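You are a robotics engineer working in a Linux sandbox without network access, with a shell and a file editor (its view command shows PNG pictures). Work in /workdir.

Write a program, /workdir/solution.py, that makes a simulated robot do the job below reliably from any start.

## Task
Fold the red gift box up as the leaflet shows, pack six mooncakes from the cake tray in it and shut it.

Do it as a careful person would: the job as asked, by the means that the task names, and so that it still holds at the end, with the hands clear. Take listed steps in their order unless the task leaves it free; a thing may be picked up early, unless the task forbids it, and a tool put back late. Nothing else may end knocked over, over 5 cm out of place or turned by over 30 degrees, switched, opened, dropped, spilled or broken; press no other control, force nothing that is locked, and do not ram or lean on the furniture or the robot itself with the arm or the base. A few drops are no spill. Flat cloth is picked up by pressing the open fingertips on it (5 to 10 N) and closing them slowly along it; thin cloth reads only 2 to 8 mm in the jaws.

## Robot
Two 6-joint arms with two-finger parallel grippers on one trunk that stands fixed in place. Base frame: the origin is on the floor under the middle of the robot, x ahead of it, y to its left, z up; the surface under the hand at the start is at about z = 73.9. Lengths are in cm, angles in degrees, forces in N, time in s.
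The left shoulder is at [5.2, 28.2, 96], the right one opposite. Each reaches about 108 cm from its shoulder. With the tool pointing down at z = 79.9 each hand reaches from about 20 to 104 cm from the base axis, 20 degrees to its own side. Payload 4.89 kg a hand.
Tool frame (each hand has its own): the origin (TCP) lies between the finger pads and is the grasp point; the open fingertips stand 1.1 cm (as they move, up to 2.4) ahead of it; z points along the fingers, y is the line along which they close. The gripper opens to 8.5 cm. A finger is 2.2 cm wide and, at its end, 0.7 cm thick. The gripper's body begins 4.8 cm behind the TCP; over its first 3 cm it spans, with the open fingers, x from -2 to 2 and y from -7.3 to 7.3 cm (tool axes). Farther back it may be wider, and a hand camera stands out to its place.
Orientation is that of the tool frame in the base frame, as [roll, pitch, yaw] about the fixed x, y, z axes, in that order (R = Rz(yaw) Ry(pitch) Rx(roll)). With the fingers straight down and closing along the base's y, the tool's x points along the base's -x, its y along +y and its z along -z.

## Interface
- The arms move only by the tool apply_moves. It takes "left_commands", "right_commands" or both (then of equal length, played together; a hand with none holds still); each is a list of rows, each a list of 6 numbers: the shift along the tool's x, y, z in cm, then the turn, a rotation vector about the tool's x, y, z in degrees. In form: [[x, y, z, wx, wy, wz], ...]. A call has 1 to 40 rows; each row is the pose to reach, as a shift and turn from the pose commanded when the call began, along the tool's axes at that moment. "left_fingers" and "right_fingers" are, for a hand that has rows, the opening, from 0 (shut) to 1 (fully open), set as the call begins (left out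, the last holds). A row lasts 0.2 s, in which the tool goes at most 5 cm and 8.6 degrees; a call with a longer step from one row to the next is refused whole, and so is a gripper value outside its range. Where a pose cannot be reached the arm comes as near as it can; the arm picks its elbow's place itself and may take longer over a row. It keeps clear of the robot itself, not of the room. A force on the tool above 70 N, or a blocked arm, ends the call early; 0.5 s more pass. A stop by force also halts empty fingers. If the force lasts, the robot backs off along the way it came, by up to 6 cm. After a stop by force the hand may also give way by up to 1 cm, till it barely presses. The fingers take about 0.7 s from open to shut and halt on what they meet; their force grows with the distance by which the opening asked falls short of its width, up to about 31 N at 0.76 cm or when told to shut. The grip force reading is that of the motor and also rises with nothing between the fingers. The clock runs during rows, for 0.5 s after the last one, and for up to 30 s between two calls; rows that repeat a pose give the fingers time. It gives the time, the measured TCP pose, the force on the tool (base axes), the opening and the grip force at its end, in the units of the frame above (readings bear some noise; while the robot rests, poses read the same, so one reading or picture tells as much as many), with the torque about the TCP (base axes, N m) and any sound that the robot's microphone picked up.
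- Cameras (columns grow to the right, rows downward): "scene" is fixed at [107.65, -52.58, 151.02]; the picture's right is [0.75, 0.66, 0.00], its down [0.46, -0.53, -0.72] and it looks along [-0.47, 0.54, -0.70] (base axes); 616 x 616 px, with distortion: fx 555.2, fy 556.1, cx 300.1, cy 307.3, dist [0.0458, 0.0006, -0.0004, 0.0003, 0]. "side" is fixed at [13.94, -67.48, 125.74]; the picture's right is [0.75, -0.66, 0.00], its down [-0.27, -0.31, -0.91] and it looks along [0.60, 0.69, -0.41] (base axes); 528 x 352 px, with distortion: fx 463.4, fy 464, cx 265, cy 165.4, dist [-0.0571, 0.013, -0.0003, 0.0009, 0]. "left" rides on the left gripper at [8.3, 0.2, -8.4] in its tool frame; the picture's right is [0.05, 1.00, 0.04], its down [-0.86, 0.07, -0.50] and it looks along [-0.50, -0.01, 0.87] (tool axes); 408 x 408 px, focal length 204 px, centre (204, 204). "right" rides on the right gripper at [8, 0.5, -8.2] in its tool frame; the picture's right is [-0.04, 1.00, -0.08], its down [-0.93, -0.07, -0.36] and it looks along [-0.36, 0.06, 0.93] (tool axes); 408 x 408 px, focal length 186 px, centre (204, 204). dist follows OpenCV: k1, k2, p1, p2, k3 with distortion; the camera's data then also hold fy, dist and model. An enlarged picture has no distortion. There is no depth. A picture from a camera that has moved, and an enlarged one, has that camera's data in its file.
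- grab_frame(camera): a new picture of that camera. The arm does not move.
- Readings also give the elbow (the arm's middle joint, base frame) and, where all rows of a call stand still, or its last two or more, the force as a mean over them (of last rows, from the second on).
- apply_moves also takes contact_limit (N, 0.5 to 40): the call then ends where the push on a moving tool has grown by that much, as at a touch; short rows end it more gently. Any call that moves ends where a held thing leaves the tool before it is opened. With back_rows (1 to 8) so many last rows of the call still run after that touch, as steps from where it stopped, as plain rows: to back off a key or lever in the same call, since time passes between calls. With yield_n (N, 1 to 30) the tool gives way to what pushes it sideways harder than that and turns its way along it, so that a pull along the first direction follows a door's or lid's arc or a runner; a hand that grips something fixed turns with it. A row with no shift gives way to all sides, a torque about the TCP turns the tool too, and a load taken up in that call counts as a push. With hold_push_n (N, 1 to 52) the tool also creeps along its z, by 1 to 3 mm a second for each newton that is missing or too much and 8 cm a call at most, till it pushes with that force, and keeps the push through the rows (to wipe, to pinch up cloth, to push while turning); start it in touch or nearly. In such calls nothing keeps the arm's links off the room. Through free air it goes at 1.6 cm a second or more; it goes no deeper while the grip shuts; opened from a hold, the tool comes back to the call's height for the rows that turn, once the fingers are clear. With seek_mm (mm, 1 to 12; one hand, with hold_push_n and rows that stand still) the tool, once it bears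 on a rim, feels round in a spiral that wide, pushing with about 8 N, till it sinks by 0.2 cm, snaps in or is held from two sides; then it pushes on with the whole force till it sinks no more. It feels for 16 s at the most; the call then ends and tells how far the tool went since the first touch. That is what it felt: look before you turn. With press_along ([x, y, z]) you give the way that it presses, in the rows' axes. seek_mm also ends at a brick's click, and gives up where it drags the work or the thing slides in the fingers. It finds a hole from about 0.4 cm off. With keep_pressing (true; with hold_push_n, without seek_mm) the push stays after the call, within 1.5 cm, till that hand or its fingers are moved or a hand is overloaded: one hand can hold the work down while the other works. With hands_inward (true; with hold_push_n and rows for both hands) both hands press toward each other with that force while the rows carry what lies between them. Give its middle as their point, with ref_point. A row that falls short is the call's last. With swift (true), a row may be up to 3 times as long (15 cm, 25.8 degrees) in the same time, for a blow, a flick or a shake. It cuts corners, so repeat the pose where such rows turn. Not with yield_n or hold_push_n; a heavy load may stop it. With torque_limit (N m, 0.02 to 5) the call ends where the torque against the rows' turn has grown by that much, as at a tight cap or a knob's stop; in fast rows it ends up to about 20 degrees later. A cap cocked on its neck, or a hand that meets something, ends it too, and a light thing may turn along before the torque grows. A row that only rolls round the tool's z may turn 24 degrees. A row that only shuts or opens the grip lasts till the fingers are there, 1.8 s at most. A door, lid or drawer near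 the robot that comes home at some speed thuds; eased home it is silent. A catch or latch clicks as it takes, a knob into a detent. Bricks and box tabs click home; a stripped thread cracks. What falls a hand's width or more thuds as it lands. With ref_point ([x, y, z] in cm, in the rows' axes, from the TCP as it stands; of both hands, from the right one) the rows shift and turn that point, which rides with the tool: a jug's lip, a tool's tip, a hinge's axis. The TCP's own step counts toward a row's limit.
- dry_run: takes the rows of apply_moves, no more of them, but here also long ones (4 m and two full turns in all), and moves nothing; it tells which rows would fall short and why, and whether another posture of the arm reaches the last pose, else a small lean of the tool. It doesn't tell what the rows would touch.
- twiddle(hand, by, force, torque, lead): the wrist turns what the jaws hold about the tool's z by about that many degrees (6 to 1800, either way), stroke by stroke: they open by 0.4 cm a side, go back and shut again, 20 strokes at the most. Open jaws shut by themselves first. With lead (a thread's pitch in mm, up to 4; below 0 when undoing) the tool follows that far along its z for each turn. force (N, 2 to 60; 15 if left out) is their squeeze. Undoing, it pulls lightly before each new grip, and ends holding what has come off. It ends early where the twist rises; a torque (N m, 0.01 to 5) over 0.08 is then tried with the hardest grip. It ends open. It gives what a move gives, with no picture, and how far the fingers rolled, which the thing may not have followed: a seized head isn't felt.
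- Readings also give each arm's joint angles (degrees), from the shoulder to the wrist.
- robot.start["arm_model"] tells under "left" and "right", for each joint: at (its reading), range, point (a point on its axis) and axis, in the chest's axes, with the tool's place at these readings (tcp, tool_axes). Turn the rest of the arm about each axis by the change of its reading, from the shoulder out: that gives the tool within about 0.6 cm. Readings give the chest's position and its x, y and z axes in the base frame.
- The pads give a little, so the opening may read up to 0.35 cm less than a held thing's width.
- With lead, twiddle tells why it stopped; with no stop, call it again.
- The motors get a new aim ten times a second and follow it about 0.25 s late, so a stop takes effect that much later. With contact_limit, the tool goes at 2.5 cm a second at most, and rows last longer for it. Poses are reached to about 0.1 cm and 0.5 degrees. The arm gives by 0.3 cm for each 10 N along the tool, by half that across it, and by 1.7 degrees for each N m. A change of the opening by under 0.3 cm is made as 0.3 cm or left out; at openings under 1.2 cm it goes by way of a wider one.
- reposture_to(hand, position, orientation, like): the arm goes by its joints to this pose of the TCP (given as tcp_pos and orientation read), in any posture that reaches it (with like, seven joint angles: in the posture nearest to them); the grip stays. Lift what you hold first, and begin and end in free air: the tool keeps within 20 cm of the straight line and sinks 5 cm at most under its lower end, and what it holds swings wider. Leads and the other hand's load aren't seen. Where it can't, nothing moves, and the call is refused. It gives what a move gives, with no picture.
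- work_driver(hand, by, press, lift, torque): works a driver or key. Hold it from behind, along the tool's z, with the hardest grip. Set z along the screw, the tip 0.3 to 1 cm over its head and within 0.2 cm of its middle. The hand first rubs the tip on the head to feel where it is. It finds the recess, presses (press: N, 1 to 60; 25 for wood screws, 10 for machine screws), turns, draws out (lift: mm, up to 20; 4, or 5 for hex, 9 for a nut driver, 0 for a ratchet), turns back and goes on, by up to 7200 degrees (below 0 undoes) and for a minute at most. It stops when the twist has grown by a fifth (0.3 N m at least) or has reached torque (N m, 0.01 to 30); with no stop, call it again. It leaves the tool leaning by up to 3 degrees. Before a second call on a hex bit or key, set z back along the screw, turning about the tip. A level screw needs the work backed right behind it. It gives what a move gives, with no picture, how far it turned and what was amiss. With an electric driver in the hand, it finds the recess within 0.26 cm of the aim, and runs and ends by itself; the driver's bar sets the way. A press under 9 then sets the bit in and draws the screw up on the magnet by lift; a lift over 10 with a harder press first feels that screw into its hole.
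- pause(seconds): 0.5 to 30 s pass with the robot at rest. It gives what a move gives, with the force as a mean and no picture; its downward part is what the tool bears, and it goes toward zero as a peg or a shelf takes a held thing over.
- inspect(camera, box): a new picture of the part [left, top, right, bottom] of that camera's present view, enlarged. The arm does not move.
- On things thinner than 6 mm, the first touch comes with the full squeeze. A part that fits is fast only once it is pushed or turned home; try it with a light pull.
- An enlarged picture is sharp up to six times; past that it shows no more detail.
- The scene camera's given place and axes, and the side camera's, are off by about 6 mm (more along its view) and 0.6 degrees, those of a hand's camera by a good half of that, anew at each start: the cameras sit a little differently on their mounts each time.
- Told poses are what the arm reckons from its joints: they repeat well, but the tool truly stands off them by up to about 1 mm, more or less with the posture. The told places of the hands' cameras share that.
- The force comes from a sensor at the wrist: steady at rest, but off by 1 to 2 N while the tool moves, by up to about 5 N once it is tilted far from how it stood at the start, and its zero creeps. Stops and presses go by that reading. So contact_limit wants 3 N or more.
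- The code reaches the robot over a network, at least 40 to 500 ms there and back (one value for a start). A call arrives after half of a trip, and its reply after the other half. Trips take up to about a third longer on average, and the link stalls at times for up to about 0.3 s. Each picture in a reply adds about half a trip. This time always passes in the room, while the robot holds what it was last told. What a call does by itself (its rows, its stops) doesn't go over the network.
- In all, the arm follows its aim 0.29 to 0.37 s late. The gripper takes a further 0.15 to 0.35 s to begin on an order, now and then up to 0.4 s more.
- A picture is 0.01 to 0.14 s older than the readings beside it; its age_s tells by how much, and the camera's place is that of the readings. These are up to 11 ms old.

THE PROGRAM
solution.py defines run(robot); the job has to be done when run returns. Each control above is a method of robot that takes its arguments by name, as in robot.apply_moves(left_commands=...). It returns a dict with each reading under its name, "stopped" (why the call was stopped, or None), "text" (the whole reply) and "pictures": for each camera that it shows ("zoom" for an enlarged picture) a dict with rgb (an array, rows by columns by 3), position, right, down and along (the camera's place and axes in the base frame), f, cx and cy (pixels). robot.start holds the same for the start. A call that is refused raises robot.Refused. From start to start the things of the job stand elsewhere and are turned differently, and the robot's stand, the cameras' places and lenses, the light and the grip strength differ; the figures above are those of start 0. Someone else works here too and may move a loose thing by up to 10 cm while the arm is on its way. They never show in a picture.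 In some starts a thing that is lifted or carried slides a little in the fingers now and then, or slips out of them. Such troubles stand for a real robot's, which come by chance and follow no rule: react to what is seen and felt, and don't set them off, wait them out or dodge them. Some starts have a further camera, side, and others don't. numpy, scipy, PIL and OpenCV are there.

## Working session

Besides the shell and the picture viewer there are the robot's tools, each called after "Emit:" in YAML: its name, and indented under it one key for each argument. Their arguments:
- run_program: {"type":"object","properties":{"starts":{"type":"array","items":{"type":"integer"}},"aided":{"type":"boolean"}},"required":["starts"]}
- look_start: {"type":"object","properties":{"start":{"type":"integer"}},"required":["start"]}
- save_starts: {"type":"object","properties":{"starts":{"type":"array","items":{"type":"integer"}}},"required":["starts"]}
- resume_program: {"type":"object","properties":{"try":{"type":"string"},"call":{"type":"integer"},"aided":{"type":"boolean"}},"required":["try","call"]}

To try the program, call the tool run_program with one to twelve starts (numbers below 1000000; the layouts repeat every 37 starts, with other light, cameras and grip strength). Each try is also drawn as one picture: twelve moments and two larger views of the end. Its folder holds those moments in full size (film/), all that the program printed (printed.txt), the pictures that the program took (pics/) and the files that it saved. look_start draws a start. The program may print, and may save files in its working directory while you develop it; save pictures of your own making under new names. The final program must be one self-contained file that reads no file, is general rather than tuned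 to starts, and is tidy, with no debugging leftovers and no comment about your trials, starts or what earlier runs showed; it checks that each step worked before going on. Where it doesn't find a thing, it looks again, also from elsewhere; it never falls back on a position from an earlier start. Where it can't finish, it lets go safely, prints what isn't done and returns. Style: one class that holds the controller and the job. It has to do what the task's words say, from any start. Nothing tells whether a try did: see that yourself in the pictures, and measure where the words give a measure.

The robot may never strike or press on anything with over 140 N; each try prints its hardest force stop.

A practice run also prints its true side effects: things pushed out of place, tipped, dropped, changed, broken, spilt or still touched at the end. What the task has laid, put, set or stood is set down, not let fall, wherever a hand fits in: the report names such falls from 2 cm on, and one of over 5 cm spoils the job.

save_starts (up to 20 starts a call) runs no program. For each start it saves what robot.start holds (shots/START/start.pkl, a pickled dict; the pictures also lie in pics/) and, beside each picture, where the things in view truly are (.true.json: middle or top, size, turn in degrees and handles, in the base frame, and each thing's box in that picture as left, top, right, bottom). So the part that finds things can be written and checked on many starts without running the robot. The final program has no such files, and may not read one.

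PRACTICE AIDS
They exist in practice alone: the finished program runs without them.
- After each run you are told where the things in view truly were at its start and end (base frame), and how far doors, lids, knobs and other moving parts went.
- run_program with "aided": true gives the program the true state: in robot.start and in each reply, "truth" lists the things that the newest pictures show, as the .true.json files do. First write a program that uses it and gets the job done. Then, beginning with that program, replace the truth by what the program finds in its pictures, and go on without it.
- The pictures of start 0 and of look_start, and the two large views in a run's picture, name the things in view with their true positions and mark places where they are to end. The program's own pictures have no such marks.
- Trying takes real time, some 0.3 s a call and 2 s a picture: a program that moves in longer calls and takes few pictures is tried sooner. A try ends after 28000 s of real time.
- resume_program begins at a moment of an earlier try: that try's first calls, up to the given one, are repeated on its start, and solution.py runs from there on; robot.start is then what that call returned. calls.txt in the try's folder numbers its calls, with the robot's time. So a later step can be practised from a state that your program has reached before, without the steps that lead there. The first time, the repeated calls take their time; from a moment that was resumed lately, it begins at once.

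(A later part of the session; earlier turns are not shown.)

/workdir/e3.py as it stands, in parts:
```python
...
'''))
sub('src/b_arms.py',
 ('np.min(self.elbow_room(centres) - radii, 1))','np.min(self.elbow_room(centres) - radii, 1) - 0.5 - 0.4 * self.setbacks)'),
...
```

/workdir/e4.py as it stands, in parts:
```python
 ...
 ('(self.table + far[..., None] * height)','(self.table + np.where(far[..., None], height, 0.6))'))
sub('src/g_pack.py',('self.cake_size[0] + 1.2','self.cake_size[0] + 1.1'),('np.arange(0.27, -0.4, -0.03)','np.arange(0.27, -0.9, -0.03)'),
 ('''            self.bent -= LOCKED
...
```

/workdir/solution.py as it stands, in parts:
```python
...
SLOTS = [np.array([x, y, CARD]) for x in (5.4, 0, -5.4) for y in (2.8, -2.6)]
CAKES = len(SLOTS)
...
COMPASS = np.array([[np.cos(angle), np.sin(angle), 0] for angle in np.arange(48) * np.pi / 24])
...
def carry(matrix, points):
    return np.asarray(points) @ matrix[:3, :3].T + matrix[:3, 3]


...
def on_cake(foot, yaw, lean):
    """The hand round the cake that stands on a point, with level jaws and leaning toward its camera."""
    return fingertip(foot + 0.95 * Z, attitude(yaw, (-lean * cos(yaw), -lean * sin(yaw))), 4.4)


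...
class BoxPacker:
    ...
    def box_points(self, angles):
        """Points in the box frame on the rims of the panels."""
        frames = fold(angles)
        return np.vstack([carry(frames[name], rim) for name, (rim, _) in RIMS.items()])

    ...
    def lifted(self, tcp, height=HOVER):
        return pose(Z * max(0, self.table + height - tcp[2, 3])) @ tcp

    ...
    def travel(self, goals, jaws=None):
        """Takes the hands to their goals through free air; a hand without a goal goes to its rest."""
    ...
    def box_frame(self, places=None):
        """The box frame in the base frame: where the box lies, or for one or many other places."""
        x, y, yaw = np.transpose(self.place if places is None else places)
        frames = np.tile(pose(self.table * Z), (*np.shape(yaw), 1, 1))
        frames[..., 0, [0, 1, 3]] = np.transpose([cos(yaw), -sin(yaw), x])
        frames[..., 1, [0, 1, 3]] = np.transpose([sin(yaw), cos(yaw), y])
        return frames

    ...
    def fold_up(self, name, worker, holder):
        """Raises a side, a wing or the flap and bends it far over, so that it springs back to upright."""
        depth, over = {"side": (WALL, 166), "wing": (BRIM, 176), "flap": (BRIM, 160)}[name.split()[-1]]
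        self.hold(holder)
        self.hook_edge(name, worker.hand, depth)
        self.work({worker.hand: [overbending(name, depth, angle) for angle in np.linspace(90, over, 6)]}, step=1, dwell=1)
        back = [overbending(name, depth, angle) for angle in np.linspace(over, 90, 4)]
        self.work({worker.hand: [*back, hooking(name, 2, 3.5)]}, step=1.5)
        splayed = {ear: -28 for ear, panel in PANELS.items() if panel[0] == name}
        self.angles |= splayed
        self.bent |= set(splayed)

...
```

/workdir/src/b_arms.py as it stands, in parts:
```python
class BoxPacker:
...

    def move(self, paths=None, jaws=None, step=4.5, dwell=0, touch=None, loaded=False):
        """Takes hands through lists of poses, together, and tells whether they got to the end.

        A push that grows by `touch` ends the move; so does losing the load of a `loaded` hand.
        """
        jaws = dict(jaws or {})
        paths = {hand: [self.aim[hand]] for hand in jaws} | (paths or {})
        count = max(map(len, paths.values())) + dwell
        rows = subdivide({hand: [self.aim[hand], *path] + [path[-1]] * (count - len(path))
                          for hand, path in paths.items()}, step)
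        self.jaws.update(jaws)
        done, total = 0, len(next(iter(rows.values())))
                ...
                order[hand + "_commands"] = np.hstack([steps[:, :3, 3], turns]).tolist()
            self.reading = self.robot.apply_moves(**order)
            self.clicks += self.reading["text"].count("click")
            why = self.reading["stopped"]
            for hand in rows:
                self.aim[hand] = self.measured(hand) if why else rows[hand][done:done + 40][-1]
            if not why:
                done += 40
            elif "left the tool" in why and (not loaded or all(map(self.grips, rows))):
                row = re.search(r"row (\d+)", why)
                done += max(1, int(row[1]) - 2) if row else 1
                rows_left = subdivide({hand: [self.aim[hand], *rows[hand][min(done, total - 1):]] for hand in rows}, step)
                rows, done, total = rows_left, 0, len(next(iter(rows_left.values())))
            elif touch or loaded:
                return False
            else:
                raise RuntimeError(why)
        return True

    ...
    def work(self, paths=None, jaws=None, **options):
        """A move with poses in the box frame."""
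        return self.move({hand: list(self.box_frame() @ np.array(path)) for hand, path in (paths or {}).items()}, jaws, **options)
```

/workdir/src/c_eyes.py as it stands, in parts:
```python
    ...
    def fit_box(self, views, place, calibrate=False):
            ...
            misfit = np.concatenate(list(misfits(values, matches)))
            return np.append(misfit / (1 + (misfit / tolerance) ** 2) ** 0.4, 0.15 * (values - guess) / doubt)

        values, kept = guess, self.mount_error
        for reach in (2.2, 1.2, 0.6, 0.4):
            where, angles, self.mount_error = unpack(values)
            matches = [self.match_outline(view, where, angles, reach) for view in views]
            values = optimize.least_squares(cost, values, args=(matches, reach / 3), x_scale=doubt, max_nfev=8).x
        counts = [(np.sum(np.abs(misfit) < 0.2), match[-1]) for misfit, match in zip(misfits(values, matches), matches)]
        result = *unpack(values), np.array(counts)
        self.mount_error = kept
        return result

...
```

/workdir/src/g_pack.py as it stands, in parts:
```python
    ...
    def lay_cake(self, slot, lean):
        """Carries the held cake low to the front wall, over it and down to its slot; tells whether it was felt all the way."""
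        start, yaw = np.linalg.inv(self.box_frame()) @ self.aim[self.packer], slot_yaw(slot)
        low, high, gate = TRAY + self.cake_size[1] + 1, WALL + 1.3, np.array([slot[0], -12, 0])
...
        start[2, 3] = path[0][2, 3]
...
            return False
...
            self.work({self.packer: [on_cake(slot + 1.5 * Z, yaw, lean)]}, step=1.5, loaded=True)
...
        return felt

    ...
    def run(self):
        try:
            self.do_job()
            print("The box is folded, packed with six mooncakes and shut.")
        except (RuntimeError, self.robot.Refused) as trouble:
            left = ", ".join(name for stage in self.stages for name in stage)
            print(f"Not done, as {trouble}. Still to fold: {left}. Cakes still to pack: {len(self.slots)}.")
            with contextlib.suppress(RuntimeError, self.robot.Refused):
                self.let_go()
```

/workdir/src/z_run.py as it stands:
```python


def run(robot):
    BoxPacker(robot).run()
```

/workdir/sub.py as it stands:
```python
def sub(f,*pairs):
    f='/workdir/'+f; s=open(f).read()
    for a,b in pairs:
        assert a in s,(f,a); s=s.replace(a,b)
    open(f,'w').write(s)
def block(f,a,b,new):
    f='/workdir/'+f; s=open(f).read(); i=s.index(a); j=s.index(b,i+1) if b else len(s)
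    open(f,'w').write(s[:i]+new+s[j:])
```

```bash
cd /workdir && cat > e5.py <<'E'
from sub import *
sub('src/c_eyes.py',('np.abs(misfit) < 0.2)','np.abs(misfit) < 0.25)'))
sub('src/b_arms.py',(', touch=None, loaded=False):',', touch=None):'),
 ('ends the move; so does losing the load of a `loaded` hand.','ends the move; a grip that slackens only interrupts it.'),
 (' and (not loaded or all(map(self.grips, rows))):',':'),('elif touch or loaded:','elif touch:'))
sub('src/g_pack.py',('''        if not self.work({self.packer: [start, start, *path]}, step=2.5, loaded=True):
            return False
''','''        self.work({self.packer: [start, start, *path]}, step=2.5)
'''),('step=1.5, loaded=True)','step=1.5)'),
 ('except (RuntimeError, self.robot.Refused) as trouble','except (RuntimeError, ValueError, self.robot.Refused) as trouble'))
E
python e5.py; ./build.sh; python mock.py 19; cat build.sh; cat src/g_pack.py | sed -n 30,125p; awk 'length>130' solution.py | wc -l; python -m pyflakes solution.py 2>&1 | head
```

```text
19 216 472 4 | #!/bin/bash
# build.sh [devfile]: core.py = the parts; solution.py = core + run() or a dev tail
cd /workdir; cat src/[a-y]_*.py > core.py
if [ -n "$1" ]; then cat core.py dev.py $1 > solution.py; else cat core.py src/z_run.py > solution.py; fi
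python -m py_compile solution.py
        found = [cake for cake in self.spot_cakes(views, self.place, 12, CARD) if self.in_box(cake)][:CAKES]
        apart = cdist(np.reshape(found, (-1, 3))[:, :2], carry(self.box_frame(), SLOTS)[:, :2]) > 1.3
        self.slots = [slot for slot, empty in zip(SLOTS, apart.all(0)) if empty]
        self.cakes = [cake for cake, astray in zip(found, apart.all(1)) if astray]

    def grasp_for(self, cake, slot):
        """The yaw and lean that reach a cake and its slot and leave the fingers most room, and that room."""
        options = list(itertools.product(np.arange(-90, 91, 15) - 30 * OUTWARD[self.packer], CAKE_LEANS))
        picks = np.array([on_cake(cake + self.table * Z, *option) for option in options])
        drops = [self.box_frame() @ on_cake(slot, slot_yaw(slot), lean) for _, lean in options]
        opening = self.cake_size[0] + 1.1
        room = self.clearance([Part(self.packer, opening, [*(pose(4 * Z) @ picks), *drops])]).reshape(2, -1).min(0)
        things = [carry(self.box_frame(), self.box_points(self.angles))]
        things += [other + COMPASS * self.cake_size[0] / 2 + Z * (self.table + 2) for other in self.cakes if other is not cake]
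        spheres = self.hand_spheres(self.packer, opening)
        free = [np.min(cdist(carry(pick, spheres[:, :3]), np.vstack(things)).min(1) - spheres[:, 3]) for pick in picks]
        effort = [abs(yaw - self.place[2] - slot_yaw(slot)) / 600 + lean / 50 for yaw, lean in options]
        best = np.argmax(3 * np.minimum(room, 0) + np.minimum(free, 0.5) - effort)
        return *options[best], min(room[best], free[best])

    def pick_cake(self, slot):
        """Takes the next cake in a grip too light to dent it; gives the hand's lean, or None if the cake has gone."""
        def urgency(cake):
            beyond_reach = max(0, -self.posture(self.packer, on_cake(cake + self.table * Z, 0, 0), 0)[2][0])
            return max(0, -self.grasp_for(cake, slot)[2]), -beyond_reach, np.linalg.norm(cake[:2] - self.place[:2])

        self.cakes = sorted(self.cakes, key=urgency)
        yaw, lean, _ = self.grasp_for(self.cakes[0], slot)
        cake = self.cakes.pop(0)
        self.travel({self.packer: self.lifted(on_cake(cake + self.table * Z, yaw, lean), 12)}, {self.packer: self.cake_size[0] + 1.1})
        for height in (3, 0):
            views = [self.snap(self.packer)]
            seen = [spot for spot in self.spot_cakes(views, cake, 4, cake[2]) if np.linalg.norm(spot - cake) < 1]
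            if not seen:
                self.cakes = []
                return None
            cake = self.measure_cakes(views, seen[:1])[0]
            if not self.move({self.packer: [on_cake(cake + (self.table + up) * Z, yaw, lean) for up in (3, height)]}, touch=4):
                raise RuntimeError("the fingers met something beside a cake")
        self.grip_cake()
        return lean

    def grip_cake(self):
        """Narrows the grip till it just holds; jaws asked a millimetre under a cake's width would dent it."""
        for opening in self.cake_size[0] + np.arange(0.27, -0.9, -0.03):
            self.move(jaws={self.packer: opening}, dwell=2)
            if self.squeeze(self.packer) > 1.45:
                return
            self.move(jaws={self.packer: opening + 0.4}, dwell=1)  # the jaws make no small step but by way of a larger one
        raise RuntimeError("the jaws found no cake")

    def lay_cake(self, slot, lean):
        """Carries the held cake low to the front wall, over it and down to its slot; tells whether it was felt all the way."""
        start, yaw = np.linalg.inv(self.box_frame()) @ self.aim[self.packer], slot_yaw(slot)
        low, high, gate = TRAY + self.cake_size[1] + 1, WALL + 1.3, np.array([slot[0], -12, 0])
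        stops = [] if self.in_box(self.aim[self.packer][:3, 3]) else [gate + low * Z, gate + high * Z]
        path = [on_cake(stop, yaw, lean) for stop in (*stops, slot + high * Z)]
        start[2, 3] = path[0][2, 3]
        self.work({self.packer: [start, start, *path]}, step=2.5)
        if self.grips(self.packer):
            self.work({self.packer: [on_cake(slot + 1.5 * Z, yaw, lean)]}, step=1.5)
        self.work({self.packer: [on_cake(slot, yaw, lean)]}, step=0.15, touch=3)
        felt = self.grips(self.packer)
        self.move(jaws={self.packer: self.jaws[self.packer] + 0.9}, dwell=2)
        return felt

    def pack_cake(self):
        """Takes one cake to the next empty place, and looks into the box after a slip and after the last one."""
        ways = self.packing_ways()
        (index,), _ = self.rate(ways, [self.place])
        self.packer = ways[index][0].hand
        if not self.cakes:
            self.find_cakes()
        lean = self.pick_cake(self.slots[0])
        if lean is not None:
            laid = self.lay_cake(self.slots[0], lean)
            self.withdraw()
            if laid and len(self.slots) > 1:
                self.slots = self.slots[1:]
                self.look()
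            else:
                self.count_cakes()

    # ---------------------------------------------------------------- the job

    def do_step(self, name, parts, expected):
        """Works one crease and sees that its panel stays where it should."""
        action, slack = {"side": (self.fold_up, 12), "wing": (self.fold_up, 7), "flap": (self.fold_up, 16),
                         "ear": (self.fold_ear, 20), "front": (self.raise_front, 15), "inner": (self.roll_front, 20),
                         "back": (self.crease_back, 12), "lid": (self.shut_lid, 5)}[name.removesuffix(" wall").split()[-1]]
        self.take_up(parts)
        self.bent.add(name)
        action(name, *parts)
        self.angles[name] = expected
        self.withdraw()
        outermost = "front wall" if name == "inner wall" else name
8
python3.13: No module named pyflakes
```

```bash
cd /workdir && cat > e6.py <<'E'
from sub import *
sub('src/g_pack.py',
('''        apart = cdist(np.reshape(found, (-1, 3))[:, :2], carry(self.box_frame(), SLOTS)[:, :2]) > 1.3
''','''        slack = 1.3 if len(found) == CAKES else 0.8
        apart = cdist(np.reshape(found, (-1, 3))[:, :2], carry(self.box_frame(), SLOTS)[:, :2]) > slack
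'''),
('''        things = [carry(self.box_frame(), self.box_points(self.angles))]
        things += [other + COMPASS * self.cake_size[0] / 2 + Z * (self.table + 2) for other in self.cakes if other is not cake]
''','''        others = [other + self.table * Z for other in self.cakes if other is not cake]
        others += list(carry(self.box_frame(), SLOTS)[cdist(SLOTS, self.slots).all(1)])
        things = np.vstack([carry(self.box_frame(), self.box_points(self.angles)),
                            *(other + COMPASS * self.cake_size[0] / 2 + 2 * Z for other in others)])
'''),('np.vstack(things)).min','things).min'),
('''        self.travel({self.packer: self.lifted(on_cake(cake + self.table * Z, yaw, lean), 12)}, {self.packer: self.cake_size[0] + 1.1})
''','''        above = self.lifted(on_cake(cake + self.table * Z, yaw, lean), 12)
        self.travel({self.packer: above}, {self.packer: self.cake_size[0] + 1.1})
'''))
E
python e6.py; ./build.sh; python mock.py 19 2; awk 'length>130 {print NR": "$0}' solution.py
```

```text
2 223 489 4 | 19 216 472 4 | 727:                 fields.append((sum(slope ** 2 for slope in slopes) / (sum(abs(slope) ** 2 for slope in slopes) + 0.08) * seen, seen))
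732:                 edge, seen = (np.where(far, np.roll(top, shift, (0, 1)), np.roll(low, shift, (0, 1))) for low, top in zip(*fields))
754:                     rows.append(np.append(np.outer(np.arange(len(cakes)) == cake, COMPASS[way, :2]), [0.5, max(lean[cake, way], 0)]))
838:         self.travel({hand: above, OTHER[hand]: self.lookout(OTHER[hand], self.beside_box(OTHER[hand], 12, 30))}, dict.fromkeys(HANDS, 0))
916:         return [[Part(hand, 5, [on_cake(slot, slot_yaw(slot), lean) for slot in self.slots])] for hand in hands for lean in CAKE_LEANS]
1066:             path = [(depth + 0.6, depth * sin(arc[0]) - 0.7)] + [(depth * cos(angle) - 0.3, depth * sin(angle) - 0.7) for angle in arc]
1179:         self.work({"left": [on_lid(lid) for lid in lids], "right": [tucking(lid, -3, radius) for lid, radius in zip(lids, radii)]}, step=0.5)
```

```bash
cd /workdir && cat build.sh && wc -l solution.py && awk 'length>130{print FILENAME": "FNR": "$0}' src/*.py
```

```text
#!/bin/bash
# build.sh [devfile]: core.py = the parts; solution.py = core + run() or a dev tail
cd /workdir; cat src/[a-y]_*.py > core.py
if [ -n "$1" ]; then cat core.py dev.py $1 > solution.py; else cat core.py src/z_run.py > solution.py; fi
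python -m py_compile solution.py
1365 solution.py
src/d_room.py: 22:                 fields.append((sum(slope ** 2 for slope in slopes) / (sum(abs(slope) ** 2 for slope in slopes) + 0.08) * seen, seen))
src/d_room.py: 27:                 edge, seen = (np.where(far, np.roll(top, shift, (0, 1)), np.roll(low, shift, (0, 1))) for low, top in zip(*fields))
src/d_room.py: 49:                     rows.append(np.append(np.outer(np.arange(len(cakes)) == cake, COMPASS[way, :2]), [0.5, max(lean[cake, way], 0)]))
src/e_plan.py: 33:         self.travel({hand: above, OTHER[hand]: self.lookout(OTHER[hand], self.beside_box(OTHER[hand], 12, 30))}, dict.fromkeys(HANDS, 0))
src/e_plan.py: 111:         return [[Part(hand, 5, [on_cake(slot, slot_yaw(slot), lean) for slot in self.slots])] for hand in hands for lean in CAKE_LEANS]
src/f_fold.py: 74:             path = [(depth + 0.6, depth * sin(arc[0]) - 0.7)] + [(depth * cos(angle) - 0.3, depth * sin(angle) - 0.7) for angle in arc]
src/f_fold.py: 187:         self.work({"left": [on_lid(lid) for lid in lids], "right": [tucking(lid, -3, radius) for lid, radius in zip(lids, radii)]}, step=0.5)
```

```bash
cd /workdir && sed -n 1,420p solution.py
```

```text
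"""Folds the red gift box as its leaflet shows, packs six mooncakes in it and shuts it.

Lengths are in cm, angles in degrees and forces in N. The box frame has its origin on the table
under the middle of the box's floor, with y toward the lid and z up.
"""
import contextlib
import itertools
import re
from collections import namedtuple

import cv2
import numpy as np
from scipy import ndimage, optimize
from scipy.spatial.distance import cdist
from scipy.spatial.transform import Rotation

X, Y, Z = np.eye(3)
HANDS = ("left", "right")
OTHER = {"left": "right", "right": "left"}
OUTWARD = {"left": 1, "right": -1}
SHOULDERS = {hand: np.array([6, 42 * OUTWARD[hand], 96.0]) for hand in HANDS}  # where the arms swing about
CARD = 0.15  # thickness of the card
WALL = 5.2  # height of the box's walls
FRONT = 10.67  # from the front wall's crease to the inner wall's cut edge
LID = 13.77  # from the lid's hinge to the flap's
BRIM = 4.47  # depth of the wings and of the flap
TRAY = 0.4  # height of the tray's bottom over the table
HOVER = 11  # height of a TCP that is clear of the box's walls
SLOTS = [np.array([x, y, CARD]) for x in (5.4, 0, -5.4) for y in (2.8, -2.6)]
CAKES = len(SLOTS)
CAKE_LEANS = (0, 12, 20)  # of a hand that holds a cake; it reaches farther as it leans
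COMPASS = np.array([[np.cos(angle), np.sin(angle), 0] for angle in np.arange(48) * np.pi / 24])

# The leaflet's pictures in turn: the creases of each, with the angles that they spring back to.
STAGES = [{"near side": 82, "far side": 82},
          {"near front ear": 92, "far front ear": 92, "near back ear": 92, "far back ear": 92},
          {"front wall": 42}, {"inner wall": 90}, {"near wing": 91, "far wing": 91, "flap": 86},
          {"back wall": 30}, {"lid": 90}]

# The creases that stay square once the inner wall's tabs have locked.
LOCKED = {"front wall", "wall top", "inner wall", "near front ear", "far front ear", "near side", "far side"}

# Orders in which the left and the right hand pass their start (0), their rest (1) and their goal (2).
ROUTES = ["02 02", "022 002", "002 022", "0112 0022", "0022 0112", "012 012", "0122 0112", "0112 0122"]

# A hand's share in a step: its opening, and poses in the box frame that it takes, from the first on.
Part = namedtuple("Part", "hand opening poses")


def mirrored(half):
    return half + [(-x, y) for x, y in reversed(half)]


def cut_blank():
    """Panel name -> (parent, a point of its crease, its way out from the crease, flat outline)."""
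    panels = {
        "floor": (None, (0, 0), (0, 1), mirrored([(9.6, -7.2), (9.6, 7.2)])),
        "front wall": ("floor", (0, -7.2), (0, -1), mirrored([(9.73, -7.2), (9.73, -12.4)])),
        "wall top": ("front wall", (0, -12.4), (0, -1), mirrored([(9.4, -12.4), (9.4, -12.9)])),
        "inner wall": ("wall top", (0, -12.9), (0, -1), mirrored(
            [(9.4, -12.9), (9.1, -17.87), (7, -17.87), (7, -18.08), (3.7, -18.08), (3.7, -17.87)])),
        "back wall": ("floor", (0, 7.2), (0, 1), mirrored([(9.73, 7.2), (9.73, 12.4)])),
        "lid": ("back wall", (0, 12.4), (0, 1), mirrored([(9.3, 12.4), (9.3, 26.17)])),
        "flap": ("lid", (0, 26.17), (0, 1), mirrored([(8.8, 26.17), (7.65, 30.64)])),
    }
    wing = [(9.3, 12.85), (10, 13), (10.8, 13.5), (11.4, 14.1), (13.77, 17.87), (13.77, 23.95), (9.3, 25.7)]
    for end, sx in (("near", -1), ("far", 1)):
        side = [(9.6, -6.95), (14.8, -6.95), (14.8, 6.95), (9.6, 6.95)]
        panels[f"{end} side"] = ("floor", (sx * 9.6, 0), (sx, 0), np.multiply(side, (sx, 1)))
        panels[f"{end} wing"] = ("lid", (sx * 9.3, 20.5), (sx, 0), np.multiply(wing, (sx, 1)))
        for corner, sy, far in (("front", -1, 12.9), ("back", 1, 12.57)):
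            ear = [(9.8, 6.95), (14.66, 6.95), (14.66, far - 2), (13.67, far), (9.8, far)]
            panels[f"{end} {corner} ear"] = (f"{end} side", (sx * 9.6, sy * 6.95), (0, sy), np.multiply(ear, (sx, sy)))
    return {name: (parent, np.append(hinge, CARD / 2), np.append(out, 0.0), np.insert(np.array(outline, float), 2, CARD / 2, 1))
            for name, (parent, hinge, out, outline) in panels.items()}


PANELS = cut_blank()


def cos(angle):
    return np.cos(np.radians(angle))


def sin(angle):
    return np.sin(np.radians(angle))


def unit(vectors):
    return vectors / (np.linalg.norm(vectors, axis=-1, keepdims=True) + 1e-9)


def turn(vector):
    """The matrix of a rotation vector."""
    return cv2.Rodrigues(np.radians(np.asarray(vector, float)))[0]


def pose(position, rotation=np.eye(3)):
    matrix = np.eye(4)
    matrix[:3, :3], matrix[:3, 3] = rotation, position
    return matrix


def carry(matrix, points):
    return np.asarray(points) @ matrix[:3, :3].T + matrix[:3, 3]


def attitude(yaw=0, lean=(0, 0)):
    """Fingers down, the camera toward -x at yaw 0, and the wrist leaning toward (x, y) by that much."""
    return turn([-lean[1], lean[0], 0]) @ turn(yaw * Z) @ np.diag([-1.0, 1, -1])


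def attitude_of(tcp):
    """(yaw, lean x, lean y) of a hand's pose."""
    back = -tcp[:3, 2]
    lean = unit(back[:2]) * np.degrees(np.arctan2(np.hypot(*back[:2]), back[2]))
    ahead = -turn([lean[1], -lean[0], 0]) @ tcp[:3, 0]
    return np.array([np.degrees(np.arctan2(ahead[1], ahead[0])), *lean])


def finger_length(opening):
    """How far the fingertips stand ahead of the TCP."""
    return np.interp(opening, [0, 2, 4, 6, 7.5, 8.5], [2.4, 2.38, 2.22, 1.9, 1.5, 1.1])


def fingertip(point, rotation, opening=0):
    """The TCP pose that puts the middle of the fingertips at a point."""
    return pose(point, rotation) @ pose(-finger_length(opening) * Z)


def gap(a, b):
    """Distance and angle between two poses."""
    trace = np.sum(a[:3, :3] * b[:3, :3])
    return np.linalg.norm(a[:3, 3] - b[:3, 3]), np.degrees(np.arccos(np.clip((trace - 1) / 2, -1, 1)))


def blend(a, b, share):
    """A pose between two others; the yaw never passes through 180 degrees, where the wrist ends."""
    yaw, *lean = attitude_of(a) * (1 - share) + attitude_of(b) * share
    return pose(a[:3, 3] * (1 - share) + b[:3, 3] * share, attitude(yaw, lean))


def subdivide(paths, step, swing=7.5):
    """Cuts the hands' equally long paths into common rows, without their first poses."""
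    rows = {hand: [] for hand in paths}
    for legs in zip(*(zip(path, path[1:]) for path in paths.values())):
        size = max(max(gap(a, b)[0] / step, np.linalg.norm(attitude_of(a) - attitude_of(b)) / swing) for a, b in legs)
        count = max(1, int(np.ceil(size - 1e-6)))
        for hand, (a, b) in zip(paths, legs):
            rows[hand] += [blend(a, b, (k + 1) / count) for k in range(count)]
    return rows


def fold(angles):
    """Panel name -> the motion that takes it from the flat blank to its place in the box frame."""
    frames = {None: np.eye(4)}
    for name, (parent, hinge, out, _) in PANELS.items():
        rotation = turn(angles[name] * np.array([out[1], -out[0], 0]))
        frames[name] = frames[parent] @ pose(hinge - rotation @ hinge, rotation)
    return frames


def rim_points(outline, spacing):
    """Points along a polygon's sides, and the sides' directions there."""
    points, ways = [], []
    for a, b in zip(outline, np.roll(outline, -1, 0)):
        count = int(np.linalg.norm(b - a) / spacing + 0.3)
        points += [a + (b - a) * (k + 0.5) / count for k in range(count)]
        ways += [unit(b - a)] * count
    return np.array(points), np.array(ways)


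RIMS = {name: rim_points(panel[3], 0.7) for name, panel in PANELS.items()}


def sample(image, pixels, outside=np.nan):
    """An image's values at (column, row) places."""
    return ndimage.map_coordinates(image, [pixels[..., 1], pixels[..., 0]], output=float, order=1, cval=outside)


def shade(image, hull, value=1):
    """Fills a polygon that is given in fractions of pixels."""
    cv2.fillPoly(image, [np.round(np.clip(hull, -4000, 4000) * 16).astype(np.int32)], value, shift=4)


def pressing(spot, yaw, lean):
    """The shut hand just touching the card at a spot."""
    rotation = attitude(yaw, lean)
    return fingertip([*spot, CARD + np.abs(rotation[2, :2]) @ [0.85, 0.3]], rotation)


def on_side(sx, y, lean, height=2.6):
    """The hand astride a side wall that sags outward, and then holding it upright; it leans along the wall."""
    return [fingertip([sx * x, y, height], attitude(-90 * np.sign(y), (0, lean))) for x in (10.1, 9.6)]


def on_front(lean, height=2.4):
    """The hand astride the front wall, leaning along it."""
    return fingertip([0, -6.95, height], attitude(0, (lean, 0)))


def hooking(name, out, up):
    """The upright hand with its narrow face so far out from a crease that lies on the table."""
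    _, hinge, way, _ = PANELS[name]
    return fingertip(hinge * [1, 1, 0] + way * (out + 1.1) + Z * up, attitude(-90 * way[1]))


def overbending(name, depth, angle):
    """The hand on the back of a panel, pressing it over to an angle."""
    radius = depth - np.interp(angle, [90, 130], [1.4, 0.7])
    return hooking(name, radius * cos(angle) + 0.08 * sin(angle), radius * sin(angle) + 0.08 * (1 - cos(angle)))


def at_ear(name, inward, outward, lean):
    """The hand near an ear's crease, so far in from the side wall and out along it."""
    _, hinge, way, _ = PANELS[name]
    point = [hinge[0] - np.sign(hinge[0]) * inward, hinge[1] + way[1] * outward, 1.6]
    return fingertip(point, attitude(-90 * way[1], (0, lean)))


def rolling(y, z, lean, tilt, aside):
    """The hand with its jaws across the front wall and tilted out from it, with their middle so far aside of a point."""
    return fingertip([0, y, z + abs(sin(lean))], attitude(0, (lean, -tilt))) @ pose(aside * Y)


def clamping():
    """The hand astride the near half of the double front wall, leaning away from its far half."""
    return pose(-4 * X) @ rolling(-7.3, 0.8, -24, 0, 0.4)


def on_ridge(height):
    """The shut hand over the far end of the double front wall."""
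    return fingertip([8, -6.85, height], attitude(-90, (0, 15)))


def on_flap(angle):
    """The hand that pinches the flap while the back wall and the lid stand at an angle."""
    tilt = min(0.9 * angle - 25, 8)
    point = [0, 7.2 + (WALL + LID) * cos(angle) - 2 * sin(tilt), (WALL + LID) * sin(angle) + 2 * cos(tilt)]
    return fingertip(point, attitude(0, (0, -tilt)))


def poking(hand, y, z, beyond=0):
    """The shut hand leaning to its own side, with the leading edge of its tips at a point or beyond it."""
    side = OUTWARD[hand]
    return fingertip([0, y, z], attitude(-90 * side, (0, 35 * side))) @ pose([1.1, 0, beyond])


def under_lid(angle, radius=WALL + LID + 0.08):
    """The left hand under the lid's end while the back wall and the lid stand at an angle."""
    return poking("left", 7.2 + radius * cos(angle), radius * sin(angle), np.interp(angle, [0, 30, 60], [0, 0.2, 1.5]))


def on_lid(angle, radius=None):
    """The left hand on the lid while that leans by an angle from the upright back wall."""
    radius = radius or np.interp(angle, [0, 45, 70, 90], [4.5, 6.5, 9, 10])
    short = 2.2 * np.tan(np.radians(max(0, angle - 55)))
    return poking("left", 7.2 - radius * sin(angle), WALL + CARD + radius * cos(angle), -short)


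def tucking(lid, flap, radius=3):
    """The right hand on the flap while the lid leans by an angle and the flap stands out from plumb by another."""
    return poking("right", 7.12 - LID * sin(lid) - radius * sin(flap), WALL + LID * cos(lid) - radius * cos(flap))


def on_cake(foot, yaw, lean):
    """The hand round the cake that stands on a point, with level jaws and leaning toward its camera."""
    return fingertip(foot + 0.95 * Z, attitude(yaw, (-lean * cos(yaw), -lean * sin(yaw))), 4.4)


def slot_yaw(slot):
    """The yaw that puts the fingers between a slot's neighbours and lets the hand lean away from its wall."""
    return 45 * np.sign(slot[1])


class BoxPacker:
    """The controller of both arms, their eyes and the job."""

    def __init__(self, robot):
        self.robot = robot
        self.reading = robot.start
        self.aim = {hand: self.measured(hand) for hand in HANDS}
        self.jaws = {hand: min(self.width(hand), 8.5) for hand in HANDS}
        self.lens = {hand: np.linalg.inv(self.aim[hand]) @ self.camera_pose(robot.start["pictures"][hand]) for hand in HANDS}
        self.mount_error = {camera: np.zeros(6) for camera in robot.start["pictures"]}
        self.overviews = {camera: self.view(camera, picture) for camera, picture in robot.start["pictures"].items()}
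        self.warm_level = {}  # camera -> warmth that parts wood, card and cakes from floor, tray and leaflet
        self.card_red = {}  # camera -> redness of the table and of the card
        self.table = 74.0
        self.place = None  # x, y and yaw of the box
        self.angles = dict.fromkeys(PANELS, 0.0)
        self.bent = set()  # panels whose creases have been worked on
        self.table_edge = None  # inward normal and offset of the edge next to the robot
        self.room = np.zeros(3), np.full((1, 1, 1), 99.0)  # a grid's corner and its distances from things
        self.stages = [dict(stage) for stage in STAGES]  # what is still to be folded
        self.ways = {}  # step -> the ways to do it
        self.cakes = []  # x, y and height of the foot of those that are still to be packed
        self.slots = list(SLOTS)  # places in the box that are still empty
        self.tray = None  # x and y where the cakes were last seen
        self.packer = "right"  # the hand that fetches the cakes
        self.setbacks = 0  # since the last step that worked; each makes the hands give things a wider berth
        self.clicks = 0  # how many the microphone has picked up
        self.cake_size = np.array([4.6, 2.6])  # diameter and height, until they are measured

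    # ---------------------------------------------------------------- readings and motion

    def measured(self, hand):
        rotation = Rotation.from_euler("xyz", self.reading[hand + "_orientation"], degrees=True)
        return pose(self.reading[hand + "_tcp_pos"], rotation.as_matrix())

    def force(self, hand):
        return np.array(self.reading.get(hand + "_mean force", self.reading[hand + "_wrist_force"]))

    def width(self, hand):
        return self.reading[hand + "_gripper_width"]

    def squeeze(self, hand):
        return self.reading[hand + "_finger_force"]

    def grips(self, hand):
        return self.squeeze(hand) > 0.25

    def move(self, paths=None, jaws=None, step=4.5, dwell=0, touch=None):
        """Takes hands through lists of poses, together, and tells whether they got to the end.

        A push that grows by `touch` ends the move; a grip that slackens only interrupts it.
        """
        jaws = dict(jaws or {})
        paths = {hand: [self.aim[hand]] for hand in jaws} | (paths or {})
        count = max(map(len, paths.values())) + dwell
        rows = subdivide({hand: [self.aim[hand], *path] + [path[-1]] * (count - len(path))
                          for hand, path in paths.items()}, step)
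        self.jaws.update(jaws)
        done, total = 0, len(next(iter(rows.values())))
        while done < total:
            order = {"contact_limit": touch} if touch else {}
            order |= {hand + "_fingers": float(np.clip(jaws.pop(hand) / 8.5, 0, 1)) for hand in list(jaws)}
            for hand in rows:
                steps = np.linalg.inv(self.aim[hand]) @ np.array(rows[hand][done:done + 40])
                turns = Rotation.from_matrix(steps[:, :3, :3]).as_rotvec(degrees=True)
                order[hand + "_commands"] = np.hstack([steps[:, :3, 3], turns]).tolist()
            self.reading = self.robot.apply_moves(**order)
            self.clicks += self.reading["text"].count("click")
            why = self.reading["stopped"]
            for hand in rows:
                self.aim[hand] = self.measured(hand) if why else rows[hand][done:done + 40][-1]
            if not why:
                done += 40
            elif "left the tool" in why:
                row = re.search(r"row (\d+)", why)
                done += max(1, int(row[1]) - 2) if row else 1
                rows_left = subdivide({hand: [self.aim[hand], *rows[hand][min(done, total - 1):]] for hand in rows}, step)
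                rows, done, total = rows_left, 0, len(next(iter(rows_left.values())))
            elif touch:
                return False
            else:
                raise RuntimeError(why)
        return True

    # ---------------------------------------------------------------- reach and clearance

    def hand_spheres(self, hand, opening):
        """Spheres (x, y, z, radius) in the tool frame that cover a hand and its camera, fingers first."""
        pad, tip = opening / 2, finger_length(opening)
        finger = [(x, pad + y, tip - z, r) for y, z, r in ((0.4, 0.5, 0.55), (0.55, 1.7, 0.65), (0.7, 3.1, 0.8))
                  for x in (-0.55, 0.55)]
        finger += [(x, pad + 0.75, tip - 4.6, 0.95) for x in (-1.1, 1.1)]
        finger += [(0, pad + 2.4, tip - 5.3, 0.9), (0, 4.1 + 0.58 * pad, -4.6 - 0.42 * pad, 1.1),
                   (0, 5.5 + 0.15 * pad, -6.3 - 0.56 * pad, 1.2), (0, 1 + pad / 2, -5.2, 2.1), (0, 1.6, -8.4, 3.1)]
        spheres = [(x, side * y, z, r) for x, y, z, r in finger for side in (-1, 1)]
        spheres += [(0, 0, -11.7, 4.2), (0, 0, -15.7, 4.4), (0, 0, -20, 4.6), (0, 0, -24.2, 5), (0, 0, -27.5, 4.5)]
        spheres += [(-4.5, 0, -12, 2.7), (5.5, 0, -10.5, 1.5), (*carry(self.lens[hand], -1.6 * Z), 2.7)]
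        return np.array(spheres)

    def posture(self, hand, tcps, opening):
        """For each TCP pose, the centres of the spheres that cover arm and hand; their radii; the reach to spare."""
        tcps = np.reshape(tcps, (-1, 4, 4))
        side, shoulder = OUTWARD[hand], SHOULDERS[hand]
        wrist = tcps[:, :3, 3] - 24.2 * tcps[:, :3, 2]
        dx, dy = (wrist - shoulder)[:, :2].T
        heading = np.arctan2(dy, dx) + side * np.arcsin(np.minimum(1, 13.4 / np.hypot(dx, dy)))
        across = np.stack([-np.sin(heading), np.cos(heading), 0 * heading], 1)
        link = unit(np.cross(tcps[:, :3, 2], across))
        knee = wrist - 10 * link
        forearm_end = knee + side * 13.4 * across
        span = np.linalg.norm(forearm_end - shoulder, axis=1)
        way = unit(forearm_end - shoulder)
        along = np.minimum(42.5, (span ** 2 + 42.5 ** 2 - 39.2 ** 2) / (2 * span))[:, None]
        elbow = shoulder + along * way + np.sqrt(42.5 ** 2 - along ** 2) * np.cross(way, across)
        roll = np.degrees(np.arccos(np.clip(-np.sum(tcps[:, :3, 0] * link, 1), -1, 1)))
        arm = [wrist - 5 * link, knee, knee - 3 * link] + [knee + side * d * across for d in (6, 11, 15)]
        arm += [*np.linspace(forearm_end, elbow, 7)[1:], *np.linspace(elbow, shoulder, 7)[:5] - side * 12 * across]
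        own = self.hand_spheres(hand, opening)
        centres = np.einsum("nij,kj->nki", tcps[:, :3, :3], own[:, :3]) + tcps[:, None, :3, 3]
        return (np.concatenate([centres, np.stack(arm, 1)], 1), np.append(own[:, 3], np.repeat([4.8, 6, 4.8, 7], [4, 2, 5, 6])),
                np.minimum(80.7 - span, (168 - roll) / 4))

    def box_points(self, angles):
        """Points in the box frame on the rims of the panels."""
        frames = fold(angles)
        return np.vstack([carry(frames[name], rim) for name, (rim, _) in RIMS.items()])

    def clearance(self, parts, frames=np.eye(4), obstacles=None, charted=True):
        """For each frame and pose, the least room to the arms' reach, to things about and to each other.

        Where several frames are given they are the box's, and the arms are kept off its walls too.
        """
        shape = *np.shape(frames)[:-2], max(len(part.poses) for part in parts)
        bodies, room = [], np.inf
        for hand, opening, poses in parts:
            centres, radii, spare = self.posture(hand, frames[..., None, :, :] @ np.array(poses), opening)
            if charted:
                spare = np.minimum(spare, np.min(self.elbow_room(centres) - radii, 1) - 0.5 - 0.4 * self.setbacks)
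            if obstacles is not None:
                spare = np.minimum(spare, [np.min(cdist(body, obstacles).min(1) - radii) for body in centres])
            if frames.ndim == 3:
                boxes = np.repeat(frames, len(poses), 0)
                arm = (centres[:, radii > 4] - boxes[:, None, :3, 3]) @ boxes[:, :3, :3]
                apart = np.linalg.norm(arm - np.clip(arm, [-10, -7.2, 0], [10, 26.2, WALL]), axis=-1)
                spare = np.minimum(spare, np.min(apart - radii[radii > 4], 1))
```

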